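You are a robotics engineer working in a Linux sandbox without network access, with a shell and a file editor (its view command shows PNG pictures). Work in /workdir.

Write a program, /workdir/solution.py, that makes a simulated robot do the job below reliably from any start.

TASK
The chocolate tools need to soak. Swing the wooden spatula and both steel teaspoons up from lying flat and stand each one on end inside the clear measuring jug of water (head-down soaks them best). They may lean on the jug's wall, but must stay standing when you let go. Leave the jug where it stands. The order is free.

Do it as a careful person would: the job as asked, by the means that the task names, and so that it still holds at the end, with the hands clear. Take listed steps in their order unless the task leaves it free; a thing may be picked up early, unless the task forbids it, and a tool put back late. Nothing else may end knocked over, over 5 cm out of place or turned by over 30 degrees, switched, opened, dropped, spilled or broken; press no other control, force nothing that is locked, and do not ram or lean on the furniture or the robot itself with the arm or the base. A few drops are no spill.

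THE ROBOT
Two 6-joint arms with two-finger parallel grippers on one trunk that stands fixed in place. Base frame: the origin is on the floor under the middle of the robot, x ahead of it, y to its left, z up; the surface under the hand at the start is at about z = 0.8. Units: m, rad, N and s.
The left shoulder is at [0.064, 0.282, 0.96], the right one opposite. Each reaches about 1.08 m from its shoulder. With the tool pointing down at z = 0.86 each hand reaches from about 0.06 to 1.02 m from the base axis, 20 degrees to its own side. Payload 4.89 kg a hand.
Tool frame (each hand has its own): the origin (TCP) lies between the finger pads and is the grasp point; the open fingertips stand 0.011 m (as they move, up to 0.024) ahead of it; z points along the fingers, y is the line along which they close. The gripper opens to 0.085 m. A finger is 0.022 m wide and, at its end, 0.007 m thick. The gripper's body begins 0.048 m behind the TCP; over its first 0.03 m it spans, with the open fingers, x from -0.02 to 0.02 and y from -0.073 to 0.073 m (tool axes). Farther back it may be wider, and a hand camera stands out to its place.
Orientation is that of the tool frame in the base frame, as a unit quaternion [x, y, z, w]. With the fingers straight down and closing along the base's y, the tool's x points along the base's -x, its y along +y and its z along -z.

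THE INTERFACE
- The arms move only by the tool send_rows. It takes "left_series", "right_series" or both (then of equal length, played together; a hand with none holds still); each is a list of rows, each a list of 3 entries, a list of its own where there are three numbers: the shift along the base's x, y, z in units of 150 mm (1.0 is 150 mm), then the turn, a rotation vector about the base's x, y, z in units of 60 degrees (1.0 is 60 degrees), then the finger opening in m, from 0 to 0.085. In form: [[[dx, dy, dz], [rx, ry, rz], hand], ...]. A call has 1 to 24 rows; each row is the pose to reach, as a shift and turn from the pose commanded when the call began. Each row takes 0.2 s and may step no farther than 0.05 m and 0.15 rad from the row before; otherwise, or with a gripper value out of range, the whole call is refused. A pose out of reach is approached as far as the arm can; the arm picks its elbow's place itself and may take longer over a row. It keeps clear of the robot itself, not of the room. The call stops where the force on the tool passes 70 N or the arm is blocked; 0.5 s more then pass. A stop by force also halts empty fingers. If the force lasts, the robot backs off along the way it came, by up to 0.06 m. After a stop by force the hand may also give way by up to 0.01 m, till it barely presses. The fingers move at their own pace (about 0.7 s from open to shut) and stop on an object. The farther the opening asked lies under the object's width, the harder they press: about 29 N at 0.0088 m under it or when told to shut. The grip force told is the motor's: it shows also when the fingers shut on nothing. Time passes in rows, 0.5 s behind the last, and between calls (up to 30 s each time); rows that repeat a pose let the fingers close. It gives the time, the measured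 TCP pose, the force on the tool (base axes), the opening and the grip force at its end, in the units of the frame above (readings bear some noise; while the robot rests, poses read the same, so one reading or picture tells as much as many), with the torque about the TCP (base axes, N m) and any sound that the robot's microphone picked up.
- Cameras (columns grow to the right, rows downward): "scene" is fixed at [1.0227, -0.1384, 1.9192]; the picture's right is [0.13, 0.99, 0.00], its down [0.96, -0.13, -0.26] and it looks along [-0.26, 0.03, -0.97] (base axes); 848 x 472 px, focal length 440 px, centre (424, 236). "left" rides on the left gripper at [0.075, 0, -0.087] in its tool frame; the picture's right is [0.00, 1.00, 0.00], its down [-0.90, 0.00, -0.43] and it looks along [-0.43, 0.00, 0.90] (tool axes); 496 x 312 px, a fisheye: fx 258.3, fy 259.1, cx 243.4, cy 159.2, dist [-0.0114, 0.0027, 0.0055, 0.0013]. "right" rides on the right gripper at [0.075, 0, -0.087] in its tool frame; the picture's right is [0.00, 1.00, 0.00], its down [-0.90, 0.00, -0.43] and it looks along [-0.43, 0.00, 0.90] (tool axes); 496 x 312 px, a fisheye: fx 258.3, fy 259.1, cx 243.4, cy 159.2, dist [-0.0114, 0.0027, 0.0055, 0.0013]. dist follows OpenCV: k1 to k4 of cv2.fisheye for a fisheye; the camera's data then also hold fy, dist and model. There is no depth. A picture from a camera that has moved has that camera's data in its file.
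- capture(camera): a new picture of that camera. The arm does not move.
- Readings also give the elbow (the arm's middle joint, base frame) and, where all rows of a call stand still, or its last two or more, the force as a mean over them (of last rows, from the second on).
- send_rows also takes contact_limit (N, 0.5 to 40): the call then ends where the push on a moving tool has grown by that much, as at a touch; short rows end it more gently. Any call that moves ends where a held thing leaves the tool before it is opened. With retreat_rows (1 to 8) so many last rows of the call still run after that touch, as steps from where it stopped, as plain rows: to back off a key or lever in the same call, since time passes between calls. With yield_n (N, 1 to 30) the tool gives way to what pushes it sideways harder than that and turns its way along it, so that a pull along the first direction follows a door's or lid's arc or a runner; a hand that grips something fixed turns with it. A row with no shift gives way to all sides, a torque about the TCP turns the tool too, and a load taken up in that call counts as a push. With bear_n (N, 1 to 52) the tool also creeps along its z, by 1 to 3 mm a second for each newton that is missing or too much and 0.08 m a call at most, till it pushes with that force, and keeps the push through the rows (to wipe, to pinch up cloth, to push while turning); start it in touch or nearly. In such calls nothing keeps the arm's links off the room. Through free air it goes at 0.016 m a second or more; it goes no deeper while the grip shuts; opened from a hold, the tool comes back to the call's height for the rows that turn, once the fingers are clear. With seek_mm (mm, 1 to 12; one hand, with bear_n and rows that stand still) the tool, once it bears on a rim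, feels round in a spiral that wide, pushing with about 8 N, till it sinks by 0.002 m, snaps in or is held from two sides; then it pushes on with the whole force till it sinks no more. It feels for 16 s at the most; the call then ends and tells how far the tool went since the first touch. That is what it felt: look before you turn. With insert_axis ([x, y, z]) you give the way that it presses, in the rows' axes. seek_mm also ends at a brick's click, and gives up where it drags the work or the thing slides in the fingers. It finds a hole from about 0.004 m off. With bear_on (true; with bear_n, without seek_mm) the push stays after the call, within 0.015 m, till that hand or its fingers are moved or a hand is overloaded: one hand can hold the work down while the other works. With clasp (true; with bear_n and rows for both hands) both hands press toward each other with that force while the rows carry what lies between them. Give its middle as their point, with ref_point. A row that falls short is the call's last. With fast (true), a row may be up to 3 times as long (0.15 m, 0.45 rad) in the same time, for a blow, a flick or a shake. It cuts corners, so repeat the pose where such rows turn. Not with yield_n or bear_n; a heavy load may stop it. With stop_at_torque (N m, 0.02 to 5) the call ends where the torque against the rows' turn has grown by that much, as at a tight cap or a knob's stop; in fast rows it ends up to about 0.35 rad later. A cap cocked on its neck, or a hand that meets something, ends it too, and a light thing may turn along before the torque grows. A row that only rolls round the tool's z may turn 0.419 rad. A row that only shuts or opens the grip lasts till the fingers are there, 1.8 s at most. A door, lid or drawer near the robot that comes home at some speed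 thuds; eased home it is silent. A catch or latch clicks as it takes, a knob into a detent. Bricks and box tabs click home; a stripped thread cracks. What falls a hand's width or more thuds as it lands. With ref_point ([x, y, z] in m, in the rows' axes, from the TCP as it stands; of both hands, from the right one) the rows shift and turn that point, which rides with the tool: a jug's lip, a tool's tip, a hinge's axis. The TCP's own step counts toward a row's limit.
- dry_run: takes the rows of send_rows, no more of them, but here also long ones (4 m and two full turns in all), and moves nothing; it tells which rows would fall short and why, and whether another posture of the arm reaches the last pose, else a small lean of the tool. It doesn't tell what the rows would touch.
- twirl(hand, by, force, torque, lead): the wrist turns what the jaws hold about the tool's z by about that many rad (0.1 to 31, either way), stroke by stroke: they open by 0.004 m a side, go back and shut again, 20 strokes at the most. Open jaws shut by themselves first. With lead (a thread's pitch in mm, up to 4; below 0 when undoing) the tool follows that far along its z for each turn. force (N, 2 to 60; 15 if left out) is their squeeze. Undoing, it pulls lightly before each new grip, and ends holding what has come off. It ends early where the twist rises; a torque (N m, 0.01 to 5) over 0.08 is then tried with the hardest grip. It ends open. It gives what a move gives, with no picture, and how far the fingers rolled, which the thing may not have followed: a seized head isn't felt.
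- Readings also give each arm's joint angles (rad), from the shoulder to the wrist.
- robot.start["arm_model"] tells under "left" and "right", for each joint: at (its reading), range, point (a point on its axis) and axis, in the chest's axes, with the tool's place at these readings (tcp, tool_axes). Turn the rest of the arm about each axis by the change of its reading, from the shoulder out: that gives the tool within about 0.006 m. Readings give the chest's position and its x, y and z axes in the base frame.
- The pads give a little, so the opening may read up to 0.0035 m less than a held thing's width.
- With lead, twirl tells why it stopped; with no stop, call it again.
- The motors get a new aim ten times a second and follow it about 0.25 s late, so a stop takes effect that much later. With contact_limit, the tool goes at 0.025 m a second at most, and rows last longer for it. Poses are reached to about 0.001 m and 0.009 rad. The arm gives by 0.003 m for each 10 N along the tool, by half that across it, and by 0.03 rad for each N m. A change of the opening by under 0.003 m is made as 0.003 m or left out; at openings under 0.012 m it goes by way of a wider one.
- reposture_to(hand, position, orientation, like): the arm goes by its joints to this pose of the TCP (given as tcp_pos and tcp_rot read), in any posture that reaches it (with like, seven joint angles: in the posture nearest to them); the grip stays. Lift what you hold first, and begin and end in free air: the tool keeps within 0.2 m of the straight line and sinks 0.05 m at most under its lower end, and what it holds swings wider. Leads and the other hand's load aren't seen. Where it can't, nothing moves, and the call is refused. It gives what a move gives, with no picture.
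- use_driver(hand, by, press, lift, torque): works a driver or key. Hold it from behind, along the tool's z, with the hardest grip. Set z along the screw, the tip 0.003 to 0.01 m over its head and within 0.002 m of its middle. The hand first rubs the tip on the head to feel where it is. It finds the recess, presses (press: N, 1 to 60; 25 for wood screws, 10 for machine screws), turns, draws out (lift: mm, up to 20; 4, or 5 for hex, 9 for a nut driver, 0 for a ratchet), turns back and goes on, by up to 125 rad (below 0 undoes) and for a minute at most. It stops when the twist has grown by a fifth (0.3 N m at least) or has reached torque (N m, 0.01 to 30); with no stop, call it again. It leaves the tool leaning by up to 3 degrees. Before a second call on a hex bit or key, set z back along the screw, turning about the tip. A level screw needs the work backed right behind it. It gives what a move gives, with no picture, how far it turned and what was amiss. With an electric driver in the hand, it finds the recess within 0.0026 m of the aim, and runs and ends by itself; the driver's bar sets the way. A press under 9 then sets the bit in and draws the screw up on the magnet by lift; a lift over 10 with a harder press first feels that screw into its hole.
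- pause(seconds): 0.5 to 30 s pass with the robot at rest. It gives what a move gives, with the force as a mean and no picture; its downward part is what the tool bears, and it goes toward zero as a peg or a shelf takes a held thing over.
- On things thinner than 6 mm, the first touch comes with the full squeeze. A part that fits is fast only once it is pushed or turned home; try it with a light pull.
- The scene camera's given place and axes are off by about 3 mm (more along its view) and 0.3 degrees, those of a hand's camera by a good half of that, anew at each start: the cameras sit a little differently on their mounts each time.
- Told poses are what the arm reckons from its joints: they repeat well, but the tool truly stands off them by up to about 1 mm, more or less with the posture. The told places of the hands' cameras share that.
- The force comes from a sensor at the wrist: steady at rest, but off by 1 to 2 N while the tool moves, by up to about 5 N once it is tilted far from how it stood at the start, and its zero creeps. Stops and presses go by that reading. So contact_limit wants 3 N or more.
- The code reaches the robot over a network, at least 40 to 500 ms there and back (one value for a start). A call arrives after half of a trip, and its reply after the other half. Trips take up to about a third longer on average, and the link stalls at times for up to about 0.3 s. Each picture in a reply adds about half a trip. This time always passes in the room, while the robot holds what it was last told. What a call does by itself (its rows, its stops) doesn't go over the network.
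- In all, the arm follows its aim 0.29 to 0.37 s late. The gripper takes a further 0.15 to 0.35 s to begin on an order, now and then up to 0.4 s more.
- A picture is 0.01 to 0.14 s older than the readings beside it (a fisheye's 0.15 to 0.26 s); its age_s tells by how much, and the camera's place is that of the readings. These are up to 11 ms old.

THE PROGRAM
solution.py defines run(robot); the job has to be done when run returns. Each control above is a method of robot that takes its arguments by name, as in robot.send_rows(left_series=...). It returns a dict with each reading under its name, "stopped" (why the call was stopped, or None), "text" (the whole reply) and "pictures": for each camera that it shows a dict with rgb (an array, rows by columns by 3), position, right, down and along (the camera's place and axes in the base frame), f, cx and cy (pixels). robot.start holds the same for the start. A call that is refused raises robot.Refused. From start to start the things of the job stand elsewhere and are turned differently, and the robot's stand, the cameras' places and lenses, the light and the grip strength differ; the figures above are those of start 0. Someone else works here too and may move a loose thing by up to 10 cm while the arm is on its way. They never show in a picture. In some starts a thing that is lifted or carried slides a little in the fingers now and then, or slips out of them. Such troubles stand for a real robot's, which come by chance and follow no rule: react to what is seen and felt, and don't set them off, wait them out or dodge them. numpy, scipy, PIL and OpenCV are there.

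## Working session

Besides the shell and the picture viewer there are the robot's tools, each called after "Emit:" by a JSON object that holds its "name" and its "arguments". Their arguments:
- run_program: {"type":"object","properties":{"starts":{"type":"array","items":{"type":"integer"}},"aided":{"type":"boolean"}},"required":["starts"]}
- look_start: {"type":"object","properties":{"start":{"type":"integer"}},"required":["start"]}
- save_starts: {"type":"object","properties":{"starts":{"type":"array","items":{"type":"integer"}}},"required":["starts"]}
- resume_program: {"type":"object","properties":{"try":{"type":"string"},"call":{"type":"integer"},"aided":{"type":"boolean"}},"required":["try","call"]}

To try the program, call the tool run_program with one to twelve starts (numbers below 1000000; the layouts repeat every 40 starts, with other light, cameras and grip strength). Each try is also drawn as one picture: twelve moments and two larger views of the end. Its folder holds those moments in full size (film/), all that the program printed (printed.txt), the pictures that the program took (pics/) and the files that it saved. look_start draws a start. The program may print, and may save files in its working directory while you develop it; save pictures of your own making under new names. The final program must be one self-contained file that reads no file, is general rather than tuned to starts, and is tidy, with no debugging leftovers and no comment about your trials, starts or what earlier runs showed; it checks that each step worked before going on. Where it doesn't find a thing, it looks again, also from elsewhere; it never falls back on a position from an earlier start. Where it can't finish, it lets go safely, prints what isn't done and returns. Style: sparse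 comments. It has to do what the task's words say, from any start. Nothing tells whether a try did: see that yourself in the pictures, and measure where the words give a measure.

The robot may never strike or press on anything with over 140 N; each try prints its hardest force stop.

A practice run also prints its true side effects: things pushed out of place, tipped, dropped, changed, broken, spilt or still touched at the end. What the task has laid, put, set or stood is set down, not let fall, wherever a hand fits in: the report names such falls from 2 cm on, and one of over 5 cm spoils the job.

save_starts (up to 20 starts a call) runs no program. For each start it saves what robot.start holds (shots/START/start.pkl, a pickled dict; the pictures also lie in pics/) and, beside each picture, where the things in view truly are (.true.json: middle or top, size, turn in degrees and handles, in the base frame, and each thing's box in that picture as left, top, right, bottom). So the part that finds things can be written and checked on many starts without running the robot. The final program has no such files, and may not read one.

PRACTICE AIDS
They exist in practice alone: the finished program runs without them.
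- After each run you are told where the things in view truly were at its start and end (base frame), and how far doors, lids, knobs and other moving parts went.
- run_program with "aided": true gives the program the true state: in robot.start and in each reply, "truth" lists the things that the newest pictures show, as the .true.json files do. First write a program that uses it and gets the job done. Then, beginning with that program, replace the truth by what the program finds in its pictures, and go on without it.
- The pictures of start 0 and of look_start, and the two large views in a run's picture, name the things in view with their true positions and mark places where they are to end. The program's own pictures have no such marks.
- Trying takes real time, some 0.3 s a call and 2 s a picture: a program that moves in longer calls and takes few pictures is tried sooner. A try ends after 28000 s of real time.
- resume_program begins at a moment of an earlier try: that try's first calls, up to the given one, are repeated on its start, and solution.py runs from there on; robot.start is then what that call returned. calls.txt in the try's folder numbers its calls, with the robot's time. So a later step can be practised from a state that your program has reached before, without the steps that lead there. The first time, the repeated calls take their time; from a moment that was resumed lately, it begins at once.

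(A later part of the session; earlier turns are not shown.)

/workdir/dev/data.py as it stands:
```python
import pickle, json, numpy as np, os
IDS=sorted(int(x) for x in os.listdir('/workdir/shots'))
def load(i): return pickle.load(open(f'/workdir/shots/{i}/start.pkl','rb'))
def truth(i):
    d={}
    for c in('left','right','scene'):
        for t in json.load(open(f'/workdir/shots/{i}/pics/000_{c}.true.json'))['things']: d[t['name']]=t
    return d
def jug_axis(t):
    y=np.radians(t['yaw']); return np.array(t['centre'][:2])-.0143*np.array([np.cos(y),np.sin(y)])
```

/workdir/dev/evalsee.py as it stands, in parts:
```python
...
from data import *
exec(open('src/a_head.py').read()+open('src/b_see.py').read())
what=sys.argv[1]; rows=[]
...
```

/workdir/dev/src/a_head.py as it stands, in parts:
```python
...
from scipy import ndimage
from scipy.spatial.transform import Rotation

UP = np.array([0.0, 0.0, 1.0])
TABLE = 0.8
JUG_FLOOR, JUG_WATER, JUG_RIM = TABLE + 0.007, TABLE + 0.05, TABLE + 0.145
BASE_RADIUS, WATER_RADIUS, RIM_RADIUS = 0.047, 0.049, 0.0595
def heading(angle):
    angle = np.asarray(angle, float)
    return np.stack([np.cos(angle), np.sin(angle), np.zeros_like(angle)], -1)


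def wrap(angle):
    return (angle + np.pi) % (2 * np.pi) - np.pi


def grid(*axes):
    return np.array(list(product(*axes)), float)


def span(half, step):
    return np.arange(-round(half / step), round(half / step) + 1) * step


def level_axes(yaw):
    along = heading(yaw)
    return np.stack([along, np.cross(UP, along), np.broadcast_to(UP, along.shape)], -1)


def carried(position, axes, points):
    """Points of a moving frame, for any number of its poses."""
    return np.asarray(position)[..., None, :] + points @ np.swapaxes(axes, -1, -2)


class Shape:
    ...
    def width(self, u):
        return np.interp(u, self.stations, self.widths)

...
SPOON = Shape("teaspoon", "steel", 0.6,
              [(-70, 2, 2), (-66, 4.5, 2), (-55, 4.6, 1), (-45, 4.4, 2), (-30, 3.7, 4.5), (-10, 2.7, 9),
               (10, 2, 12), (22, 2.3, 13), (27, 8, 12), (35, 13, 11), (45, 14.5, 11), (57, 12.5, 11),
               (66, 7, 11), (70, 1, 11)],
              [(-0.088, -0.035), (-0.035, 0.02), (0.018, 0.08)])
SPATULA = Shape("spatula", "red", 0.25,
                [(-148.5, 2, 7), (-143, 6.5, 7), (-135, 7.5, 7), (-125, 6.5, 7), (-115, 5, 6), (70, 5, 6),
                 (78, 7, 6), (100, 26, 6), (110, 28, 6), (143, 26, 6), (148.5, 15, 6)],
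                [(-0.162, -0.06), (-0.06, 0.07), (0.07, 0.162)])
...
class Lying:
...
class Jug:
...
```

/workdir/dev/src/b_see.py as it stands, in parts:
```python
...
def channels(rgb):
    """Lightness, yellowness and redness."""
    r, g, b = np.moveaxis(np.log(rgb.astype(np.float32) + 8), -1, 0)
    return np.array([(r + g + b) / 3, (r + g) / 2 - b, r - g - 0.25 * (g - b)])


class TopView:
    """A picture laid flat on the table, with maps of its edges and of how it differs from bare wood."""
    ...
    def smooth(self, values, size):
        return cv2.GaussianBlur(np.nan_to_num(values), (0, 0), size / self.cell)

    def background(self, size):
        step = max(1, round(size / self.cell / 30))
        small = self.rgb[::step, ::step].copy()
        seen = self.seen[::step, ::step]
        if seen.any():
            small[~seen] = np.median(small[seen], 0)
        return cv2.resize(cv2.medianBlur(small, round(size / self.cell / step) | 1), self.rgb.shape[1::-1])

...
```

```bash
cd /workdir/dev; cat > src/c_arm.py <<'E'

# ---------------------------------------------------------------- the arms

UPPER_ARM, FOREARM, WRIST_OFFSET, WRIST_LINK, TOOL_LENGTH = 0.425, 0.392, 0.134, 0.1, 0.2422
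PAD_HALF = 0.011
WIDE = 0.085


class Interrupted(Exception):
    """A step did not go as planned."""


def dot(a, b):
    return (a * b).sum(-1)


def tool_axes(yaw, tilt):
    """Fingers down with the camera toward yaw, then leaning toward yaw by tilt."""
    yaw, tilt = np.broadcast_arrays(yaw, tilt)
    sin, cos = np.sin(tilt)[..., None], np.cos(tilt)[..., None]
    x, z = cos * heading(yaw) + sin * UP, sin * heading(yaw) - cos * UP
    return np.stack([x, np.cross(z, x), z], -1)


def fingertip(opening):
    """How far the fingertips stand ahead of the TCP."""
    return np.sqrt(0.0575 ** 2 - (opening / 2 - 0.0057) ** 2) - 0.033


def hand_points(opening, step=0.012):
    """Points along the outer edges of the fingers, their links and the camera, in tool axes."""
    gap, tip = opening / 2, fingertip(opening)
    edges = [[(x, gap + 0.0075, tip), (x, gap + 0.012, tip - 0.008), (x, gap + 0.013, tip - 0.037)]
             for x in (-PAD_HALF, PAD_HALF)]
    edges += [[(x, gap + 0.028, tip - 0.044), (x, 0.063 + gap / 4, -0.068), (x, 0.042, -0.095)]
              for x in (-0.0135, 0.0135)]
    edges += [[(x, gap + 0.012, tip - 0.04), (x, 0.02, -0.08)] for x in (-0.0195, 0.0195)]
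    edges += [[(-0.056, 0.018, -0.083), (-0.056, 0.018, -0.12)],
              [(0.062, 0.016, -0.095), (0.087, 0.016, -0.082), (0.103, 0.016, -0.105)]]
    points = np.vstack([np.linspace(a, b, int(np.linalg.norm(np.subtract(a, b)) / step) + 2)
                        for edge in edges for a, b in zip(edge, edge[1:])])
    points = np.unique(points.round(5), axis=0)
    return np.vstack([points, points * [1, -1, 1]])


class Arm:
    LINK_RADIUS = 0.042

    def __init__(self, robot, side, readings):
        self.robot, self.side, self.readings = robot, side, readings
        model = robot.start["arm_model"][side]
        self.sign = 1 if side == "left" else -1
        self.base = np.add(robot.start["chest position"], model["point"][0])
        self.limits = np.delete(model["range"], 2, axis=0)
        self.opening = WIDE
        self.home = self.solve(self.base + 0.46 * heading(self.sign * 0.2) + 0.22 * UP,
                               tool_axes(np.pi + self.sign * 0.5, 0.0))

    @property
    def position(self):
        return np.array(self.readings[self.side + "_tcp_pos"])

    @property
    def axes(self):
        return Rotation.from_quat(self.readings[self.side + "_tcp_rot"]).as_matrix()

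    @property
    def gap(self):
        return self.readings[self.side + "_finger_gap"]

    @property
    def joints(self):
        joints = self.solve(self.position, self.axes)
        return joints if np.isfinite(joints).all() else np.delete(self.readings[self.side + "_joint angles"], 2)

    def solve(self, position, axes):
        """Joint angles in the elbow-up posture; NaN out of reach."""
        x, z = axes[..., 0], axes[..., 2]
        wrist = position - TOOL_LENGTH * z - self.base
        with np.errstate(invalid="ignore", divide="ignore"):
            pan = (np.arctan2(wrist[..., 1], wrist[..., 0])
                   + self.sign * np.arcsin(WRIST_OFFSET / np.hypot(wrist[..., 0], wrist[..., 1])))
            out, across = heading(pan), heading(pan + np.pi / 2)
            link = np.cross(z, across)
            link = link / np.linalg.norm(link, axis=-1, keepdims=True)
            far, high = dot(wrist - WRIST_LINK * link, out), (wrist - WRIST_LINK * link)[..., 2]
            elbow = np.arccos((far ** 2 + high ** 2 - UPPER_ARM ** 2 - FOREARM ** 2) / (2 * UPPER_ARM * FOREARM))
            shoulder = np.arctan2(far, high) - np.arctan2(FOREARM * np.sin(elbow), UPPER_ARM + FOREARM * np.cos(elbow))
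            return np.stack([-self.sign * pan, shoulder, elbow,
                             shoulder + elbow + np.arctan2(link[..., 2], dot(link, out)),
                             np.arccos(-self.sign * dot(z, across)),
                             self.sign * np.arctan2(dot(np.cross(link, x), z), -dot(link, x))], -1)

    def posture(self, joints):
        """The TCP's position and axes, and points along the links from the elbow to the palm."""
        pan, shoulder, elbow, pitch, yaw, roll = np.moveaxis(joints[..., None], -2, 0)
        out, across = heading(-self.sign * pan[..., 0]), heading(np.pi / 2 - self.sign * pan[..., 0])
        bend = self.base + UPPER_ARM * (np.sin(shoulder) * out + np.cos(shoulder) * UP)
        first = bend + FOREARM * (np.sin(shoulder + elbow) * out + np.cos(shoulder + elbow) * UP)
        second = first - self.sign * WRIST_OFFSET * across
        link = np.cos(pitch - shoulder - elbow) * out + np.sin(pitch - shoulder - elbow) * UP
        third = second + WRIST_LINK * link
        z = np.sin(yaw) * np.cross(across, link) - self.sign * np.cos(yaw) * across
        x = self.sign * np.sin(roll) * np.cross(z, link) - np.cos(roll) * link
        stretches = ((bend, first, 15), (first + self.sign * 0.015 * across, second, 6),
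                     (second - 0.02 * link, third, 5), (third - 0.02 * z, third + 0.125 * z, 6))
        links = np.concatenate([np.linspace(a, b, n, axis=-2) for a, b, n in stretches], -2)
        return third + TOOL_LENGTH * z, np.stack([x, np.cross(z, x), z], -1), links

    def strain(self, joints):
        """A cost that grows toward joint limits and singular postures; infinite past them."""
        room = np.minimum(joints - self.limits[:, 0], self.limits[:, 1] - joints).min(-1)
        elbow, wrist = joints[..., 2], np.sin(joints[..., 4])
        fits = (room > 0.03) & (elbow > 0.16) & (elbow < 2.4) & (wrist > 0.3) & (joints[..., 3] > 0.6)
        cost = (2 * np.maximum(0, 0.15 - room) + 2 * np.maximum(0, 0.55 - elbow) + np.maximum(0, 0.6 - wrist))
        return np.where(fits, cost, np.inf)

    def send(self, positions, axes, opening=None, **options):
        """Play poses as rows; gives the reason of a stop, or None."""
        self.opening = self.opening if opening is None else opening
        for first in range(0, len(positions), 20):
            shifts = (np.array(positions[first:first + 20]) - self.position) / 0.15
            turns = Rotation.from_matrix(np.array(axes[first:first + 20]) @ self.axes.T).as_rotvec() / (np.pi / 3)
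            rows = [[shift.tolist(), turn.tolist(), float(self.opening)] for shift, turn in zip(shifts, turns)]
            self.readings.update(self.robot.send_rows(**{self.side + "_series": rows}, **options))
            if self.readings["stopped"]:
                return self.readings["stopped"]
        return None

    def arrive(self, stop, position):
        if stop or np.linalg.norm(self.position - position) > 0.01:
            raise Interrupted(f"the {self.side} hand did not arrive ({stop or 'out of reach'})")

    def line(self, position, axes=None, opening=None, step=0.03, **options):
        start, turned = self.position, self.axes
        turn = np.zeros(3) if axes is None else Rotation.from_matrix(axes @ turned.T).as_rotvec()
        count = int(max(np.linalg.norm(position - start) / step, np.linalg.norm(turn) / 0.1)) + 1
        shares = np.arange(1, count + 1)[:, None] / count
        return self.send(start + shares * (position - start), Rotation.from_rotvec(shares * turn).as_matrix() @ turned,
                         opening, **options)

    def move(self, position, axes=None, opening=None, step=0.03):
        self.arrive(self.line(position, axes, opening, step), position)

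    def feel(self, position, axes=None, force=4):
        """Move slowly toward a pose; gives whether something was touched on the way."""
        stop = self.line(position, axes, step=0.02, contact_limit=force)
        if stop and "force on the tool changed" not in stop:
            raise Interrupted(f"the {self.side} hand was stopped ({stop})")
        return bool(stop)

    def grip(self, opening):
        self.send([self.position], [self.axes], opening)

    def follow(self, path, opening=None):
        """Go along a dense path of joint angles, easing in and out."""
        positions, axes, _ = self.posture(path)
        turns = Rotation.from_matrix(axes[1:] @ np.swapaxes(axes[:-1], 1, 2)).magnitude()
        way = np.cumsum([0, *np.maximum(np.linalg.norm(np.diff(positions, axis=0), axis=1) / 0.04, turns / 0.115)])
        paces = np.ones(int(way[-1]) + 2)
        paces[[0, -1]] = 0.5
        marks = np.cumsum(paces) * way[-1] / paces.sum()
        positions, axes, _ = self.posture(np.column_stack([np.interp(marks, way, joint) for joint in path.T]))
        self.arrive(self.send(positions, axes, opening), positions[-1])

E
cat > src/d_plan.py <<'E'

# ---------------------------------------------------------------- planning

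CLUTTER_TOP = TABLE + 0.065
HOVER = {SPOON: 0.11, SPATULA: 0.14}


@dataclass
class Grip:
    """The TCP's pose in the frame of a lying tool, with the lowest fingertip edge on the table at a station."""
    shape: Shape
    station: float
    tilt: float
    reverse: bool = False
    cost: float = 0.0

    def __post_init__(self):
        self.axes = tool_axes(np.pi * self.reverse, self.tilt)
        self.edge = np.array([-PAD_HALF * np.sign(self.tilt), 0, fingertip(0.01)])
        self.position = np.array([self.station, 0, 0]) - self.axes @ self.edge

    def held(self):
        return (self.shape.points - self.position) @ self.axes

    def pose(self, position, axes, skew=0.0):
        """The TCP's pose for a pose of the tool, turned by skew about the pinch."""
        turned = axes @ level_axes(skew) @ self.axes
        return position + self.station * axes[..., 0] - turned @ self.edge, turned

    def opening(self, skew):
        """The opening that lets both fingers pass the tool."""
        position, axes = self.pose(np.zeros(3), np.eye(3), skew)
        x, y, z = ((self.shape.points - position) @ axes).T
        between = (np.abs(x) < PAD_HALF + 0.006) & (z < self.edge[2] + 0.006) & (z > -0.03)
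        return max(0.03, 2 * np.abs(y[between]).max() + 0.016)


def final_grips(shape):
    """Grips from which a tool can be stood in the jug: the hand leans toward the head."""
    if shape is SPOON:
        return [Grip(shape, -0.03, np.radians(tilt), cost=abs(tilt - 47) / 60) for tilt in (35, 40, 45, 50, 55)]
    return [Grip(shape, -0.04, np.radians(tilt), cost=abs(tilt - 40) / 60) for tilt in (20, 30, 40, 50)]


def moving_grips(shape):
    """Grips near the balance point, good for laying a tool down elsewhere."""
    stations = (0.003, -0.012, -0.03) if shape is SPOON else (0.03, -0.02, -0.08)
    grips = []
    for station, tilt, reverse in product(stations, (-40, -30, -20, 0, 20, 30, 40, 50, 58), (False, True)):
        head_side = (tilt > 0) != reverse
        if shape is SPOON and station > 0 and (tilt == 0 or head_side and abs(tilt) < 35):
            station -= 0.006
        grips.append(Grip(shape, station, np.radians(tilt), reverse, abs(tilt) / 150 + 6 * abs(station - stations[0])))
    return grips


@dataclass
class Pick:
    arm: Arm
    grip: Grip
    skew: float
    cost: float


@dataclass
class Stand:
    """A pose of the TCP that stands the held tool on the jug's floor, leaning toward a side."""
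    side: float
    position: np.ndarray
    axes: np.ndarray
    cost: float


class Room:
    """What the arms have to keep clear of, and the choices that follow from it."""

    def __init__(self, view, jug, tools, taken_sides):
        self.view, self.jug, self.taken_sides = view, jug, taken_sides
        self.front = view.front_edge(jug.position[0])
        clutter = view.clutter() & (view.places[..., 0] > self.front + 0.01)
        flat = np.zeros_like(clutter)
        for tool in tools:
            x, y, _ = np.moveaxis((view.places - tool.position) @ level_axes(tool.yaw), -1, 0)
            flat |= (np.abs(x) < tool.shape.end + 0.015) & (np.abs(y) < tool.shape.width(x) + 0.016)
        self.to_clutter = ndimage.distance_transform_edt(~clutter | flat) * view.cell
        self.to_anything = ndimage.distance_transform_edt(~(clutter | flat) & view.seen) * view.cell
        self.tall_tools = np.empty((0, 3))

    def lookup(self, values, points):
        cells = np.nan_to_num((points[..., :2] - self.view.low) / self.view.cell).round().astype(int)
        return values[np.clip(cells[..., 0], 0, len(values) - 1), np.clip(cells[..., 1], 0, values.shape[1] - 1)]

    def jug_distance(self, points, hollow=False):
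        x, y, z = np.moveaxis((points - self.jug.position) @ level_axes(self.jug.yaw), -1, 0)
        z = z + TABLE
        wall = np.interp(z, [TABLE, JUG_RIM], [BASE_RADIUS, RIM_RADIUS])
        out = np.hypot(x, y) - wall

        def apart(*gaps):
            return np.sqrt(sum(np.maximum(gap, 0) ** 2 for gap in gaps)) + np.minimum(np.max(gaps, 0), 0)

        body = apart(np.abs(out + 0.001) - 0.0015 if hollow else out, z - JUG_RIM)
        handle = apart(np.abs(x - 0.08) - 0.022, np.abs(y) - 0.013, z - JUG_RIM + 0.005)
        spout = apart(np.abs(x + 0.066) - 0.007, np.abs(y) - 0.02, np.abs(z - JUG_RIM + 0.015) - 0.015)
        return np.min([body, handle, spout], 0)

    def clearance(self, arm, joints, hand, hollow=False):
        """Least distance of the links and of the hand's points from the jug, and these points."""
        position, axes, links = arm.posture(joints)
        points = carried(position, axes, hand)
        return (self.jug_distance(links).min(-1) - arm.LINK_RADIUS, self.jug_distance(points, hollow).min(-1),
                links - arm.LINK_RADIUS * UP, points)

    def reach_down(self, arm, grip, position, yaw, skew=0.0):
        """The cost of bringing the hand straight down onto a tool at each of these poses."""
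        tcp, axes = grip.pose(position, level_axes(yaw), skew)
        joints = arm.solve(tcp + np.array([0, HOVER[grip.shape]])[:, None, None] * UP, axes[None])
        cost = arm.strain(joints).max(0) + grip.cost + 1.2 * skew ** 2 + 0.2 * abs(skew)
        fits = np.isfinite(cost)
        if not fits.any():
            return cost
        hand = hand_points(grip.opening(skew), 0.02)
        if (hand @ grip.axes[2] + grip.position[2])[hand[:, 2] < -0.03].min() < 0.012:
            return cost + np.inf
        to_links, to_hand, links, points = self.clearance(arm, joints[0, fits], hand)
        gap = np.minimum(to_links, to_hand)
        low = np.concatenate([links, points], 1)
        near = np.clip(1.5 - self.lookup(self.to_clutter, low) / 0.015, 0, 1)
        risk = (near * np.clip((CLUTTER_TOP - low[..., 2]) / 0.04, 0, 1)).max(1)
        over_table = np.where(links[..., 0] > self.front - 0.04, links[..., 2], np.inf).min(1) - TABLE
        cost[fits] += np.where((gap > 0.008) & (over_table > 0.015), 25 * np.maximum(0, 0.03 - gap) + 0.8 * risk, np.inf)
        return cost

    def picks(self, arm, tool, grips, skews):
        found = []
        for grip, skew in product(grips, np.radians(skews)):
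            cost = self.reach_down(arm, grip, tool.position[None], np.array([tool.yaw]), skew)[0]
            if np.isfinite(cost) and grip.opening(skew) < 0.07:
                found.append(Pick(arm, grip, skew, cost))
        return sorted(found, key=lambda pick: pick.cost)

    def stand(self, arm, grip):
        """The best way to stand a held tool in the jug, or None."""
        shape = grip.shape
        if shape is SPOON:
            leans, rolls, rest = (6, 11, 16), (-40, -20, 0, 20, 40), shape.points[:2].mean(0)
        else:
            leans, rolls, rest = (11,), range(-180, 180, 20), np.array([0.008, 0, 0.006])
        side, lean, roll = np.radians(grid(range(0, 360, 15), leans, rolls)).T
        turn = Rotation.from_euler("ZYX", np.column_stack([side + np.pi, np.pi / 2 - lean, roll])).as_matrix()
        origin = self.jug.position + 0.04 * heading(side) - turn @ rest
        origin[:, 2] = JUG_FLOOR - (turn @ shape.tip)[:, 2]
        position, axes = origin + turn @ grip.position, turn @ grip.axes
        joints = arm.solve(np.array([position, self.above(position, turn)]), axes[None])
        cost = arm.strain(joints).max(0) + 0.8 * lean + (0.3 * np.abs(roll) if shape is SPOON else 0.1 * np.sin(roll) ** 2)
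        for taken in self.taken_sides:
            cost += 0.8 * np.maximum(0, 2.0 - np.abs(wrap(side - taken))) ** 2
        fits = np.isfinite(cost)
        if not fits.any():
            return None
        to_links, to_hand, _, _ = self.clearance(arm, joints[0, fits], hand_points(0.018, 0.004), hollow=True)
        cost[fits] += np.where((to_links > 0.015) & (to_hand > 0.002), 80 * np.maximum(0, 0.012 - to_hand), np.inf)
        best = cost.argmin()
        return Stand(side[best], position[best], axes[best], cost[best]) if np.isfinite(cost[best]) else None

    @staticmethod
    def above(position, turn):
        """Where the TCP waits before it lowers the tool along the tool's own axis."""
        return position + (JUG_RIM - JUG_FLOOR + 0.03) * UP

    def spots(self, tool):
        """Poses on bare table, well behind its edge, with a cost for each."""
        x, y, yaw = grid(np.arange(0.08, 0.3, 0.035) + self.front, span(0.6, 0.04), np.radians(range(0, 360, 20))).T
        position = np.column_stack([x, y, np.full_like(x, TABLE)])
        points = carried(position, level_axes(yaw), tool.shape.points)
        room = np.minimum(self.lookup(self.to_anything, points), self.jug_distance(points) - 0.04).min(1)
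        inside = points[..., 0].min(1) - self.front
        cost = (15 * np.maximum(0, 0.04 - room) + 8 * np.maximum(0, 0.07 - inside)
                + 4 * np.maximum(0, x - self.front - 0.16) + 0.6 * np.linalg.norm(position - tool.position, axis=1))
        keep = (room > 0.015) & (inside > 0.03)
        return position[keep], yaw[keep], cost[keep]

    def plan(self, arms, tool, patience):
        """A pick and, unless it can go straight on to the jug, the pose at which to lay the tool down."""
        finals = []
        for arm, grip in product(arms, final_grips(tool.shape)):
            stand = self.stand(arm, grip)
            if stand:
                finals.append((arm, grip, stand.cost))
        options = [(pick.cost + extra, pick, None) for arm, grip, extra in finals
                   for pick in self.picks(arm, tool, [grip], (-20, -10, 0, 10, 20))[:1]]
        if not options or min(option[0] for option in options) > min(final[2] for final in finals) + patience:
            options += self.relays(arms, tool, finals, patience)
        return min(options, key=lambda option: option[0], default=(np.inf, None, None))

    def relays(self, arms, tool, finals, patience):
        position, yaw, cost = self.spots(tool)
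        if not finals or not len(cost):
            return []
        cost = cost + np.min([self.reach_down(arm, grip, position, yaw) + extra for arm, grip, extra in finals], 0)
        options = []
        for arm in arms:
            best = {}
            for pick in self.picks(arm, tool, moving_grips(tool.shape), range(-50, 51, 10)):
                best.setdefault(id(pick.grip), pick)
            for pick in list(best.values())[:8]:
                total = cost + pick.cost + 0.5 * self.reach_down(arm, pick.grip, position, yaw) + patience - 0.6
                i = total.argmin()
                if np.isfinite(total[i]):
                    options.append((total[i], pick, Lying(tool.shape, position[i], yaw[i])))
        return options

    def route(self, arm, goal, hand):
        """A path of joint angles to the goal, arched as far as it takes to pass over everything."""
        start = arm.joints
        share = np.linspace(0, 1, 81)[:, None]
        routes = []
        for arch, ramp in product((0, 0.08, 0.16, 0.25, 0.4, 0.6), (0.35, 0.12)):
            rise = np.clip(np.minimum(share, 1 - share) / ramp, 0, 1)
            along = share if ramp > 0.2 else np.clip((share - 0.06) / 0.88, 0, 1)
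            path = start + along * (goal - start) - arch * rise * (2 - rise) * [0, 1, 0, 1, 0, 0]
            to_links, to_hand, links, points = self.clearance(arm, path, hand)
            low = np.concatenate([links, points], 1)
            height = np.where(low[..., 0] > self.front - 0.05, low[..., 2], 2.0).min(1) - CLUTTER_TOP
            gaps = np.array([to_links, to_hand, height])
            if len(self.tall_tools):
                gaps[1] = np.minimum(gaps[1], distance.cdist(low.reshape(-1, 3), self.tall_tools).reshape(len(path), -1).min(1) - 0.05)
            wanted = np.minimum(0.022, np.minimum(gaps[:, :1] + 0.15 * share.T, gaps[:, -1:] + 0.15 * (1 - share.T)) - 0.002)
            routes.append(((gaps - wanted).min(), path))
            if routes[-1][0] >= 0:
                return path
        shortfall, path = max(routes, key=lambda route: route[0])
        if shortfall < -0.012:
            raise Interrupted(f"no clear way for the {arm.side} arm")
        return path

E
python3 - <<'E'
s=open('src/b_see.py').read()
s=s.rstrip('\n')+'''

    def front_edge(self, before):
        """The table's near edge: the clearest long step from floor to wood in front of a given x."""
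        step = np.diff(self.smooth(self.colour[0] + 2 * self.colour[1], 0.003), axis=0)
        step = np.sort(np.where(self.seen[1:] & self.seen[:-1], np.abs(step), 0), axis=1)
        strength = step[:, step.shape[1] // 2:step.shape[1] * 3 // 4].mean(1)
        x = self.places[1:, 0, 0]
        return x[np.where(x < before - 0.04, strength, -1).argmax()]

    def clutter(self):
        """Places that are not bare wood."""
        light, yellow, red = self.colour - channels(self.background(0.3))
        odd = ((np.abs(self.yellow) > 0.13) | (np.abs(self.light) > 0.22) | (np.abs(self.red) > 0.08)
               | (yellow < -0.2) | (light < -0.5))
        return ndimage.binary_closing(odd & self.seen, iterations=2)

'''
open('src/b_see.py','w').write(s)
s=open('src/a_head.py').read().replace("from scipy.spatial.transform","from scipy.spatial import distance\nfrom scipy.spatial.transform")
open('src/a_head.py','w').write(s)
E
cat > lib.py <<'E'
from data import *
import glob, types
for f in sorted(glob.glob('/workdir/dev/src/[a-y]_*.py')): exec(compile(open(f).read(),f,'exec'))
def truth_things(T):
    t=T['measuring jug']; jug=Jug(np.array([*jug_axis(t),TABLE]),np.radians(t['yaw']))
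    return jug,[Lying(SPOON if 'spoon' in n else SPATULA,np.array([*T[n]['centre'][:2],TABLE]),np.radians(T[n]['yaw'])) for n in ('teaspoon','stirring spoon','wooden spatula')]
def offline(i):
    st=load(i); rob=types.SimpleNamespace(start=st); rd=dict(st); arms=[Arm(rob,s,rd) for s in('left','right')]
    v=TopView(st['pictures']['scene'],(.36,-.7),(1.3,.75),.002); jug,tools=truth_things(truth(i))
    return arms,v,jug,tools
E
python3 - <<'E'
from lib import *
from PIL import Image
arms,v,jug,tools=offline(0); room=Room(v,jug,tools,[])
a=arms[1]
for p,R in (([1.0168,-.2173,.9034],tool_axes(np.radians(-12),np.radians(45))),([1.0197,-.2181,.9213],tool_axes(np.radians(-12),np.radians(45))),([.7071,-.1487,.934],tool_axes(np.pi+.3,np.radians(-45)))):
    q=a.solve(np.array(p),R); P,RR,L=a.posture(q); print(np.abs(P-p).max(),np.abs(RR-R).max(),room.clearance(a,q,hand_points(0,.004),True)[:2])
print([x.home.round(2) for x in arms])
fr={}
tiles=[]
for i in IDS:
    arms,v,jug,tools=offline(i); fr.setdefault(i%40,[]).append(round(v.front_edge(jug.position[0]),3))
    if i in (0,3,6,9,11,45,54,80,96,122,89,133):
        im=v.rgb.copy(); c=v.clutter(); im[c]=im[c]*.4+np.array([0,0,150]); tiles.append(cv2.resize(im,None,fx=.6,fy=.6,interpolation=cv2.INTER_AREA))
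print({k:[float(x) for x in v] for k,v in fr.items()})
Image.fromarray(np.vstack([np.hstack(tiles[k:k+4]) for k in (0,4,8)])).save('z.png')
E
```

```text
0.0 1.3877787807814457e-16 (np.float64(0.005335171857405653), np.float64(0.10919421616878362))
2.7755575615628914e-17 2.220446049250313e-16 (np.float64(0.023213189319641482), np.float64(0.1141878346977753))
1.1102230246251565e-16 1.1102230246251565e-16 (np.float64(0.03986464218830294), np.float64(0.0002642110243018525))
[array([-0.5 , -0.12,  1.59,  1.47,  1.57,  0.  ]), array([-0.5 , -0.12,  1.59,  1.47,  1.57,  0.  ])]
{0: [0.578, 0.588, 0.582, 0.582], 1: [0.634, 0.63, 0.638, 0.628], 2: [0.588, 0.586, 0.59, 0.578], 3: [0.578, 0.58, 0.578, 0.572], 4: [0.534, 0.536, 0.53, 0.53], 5: [0.628, 0.632, 0.628, 0.632], 6: [0.536, 0.53, 0.538, 0.53], 7: [0.526, 0.524, 0.534, 0.522], 8: [0.634, 0.63, 0.636, 0.642], 9: [0.584, 0.586, 0.586, 0.584], 10: [0.642, 0.634, 0.634, 0.638], 11: [0.586, 0.578, 0.58, 0.59], 12: [0.53, 0.53, 0.536, 0.524], 13: [0.58, 0.582, 0.584, 0.578], 14: [0.54, 0.53, 0.53, 0.532], 15: [0.532, 0.53, 0.526, 0.54], 16: [0.572, 0.58, 0.582, 0.576], 17: [0.582, 0.584, 0.576, 0.582], 18: [0.532, 0.532, 0.532, 0.536], 19: [0.584, 0.574, 0.582, 0.582]}
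```

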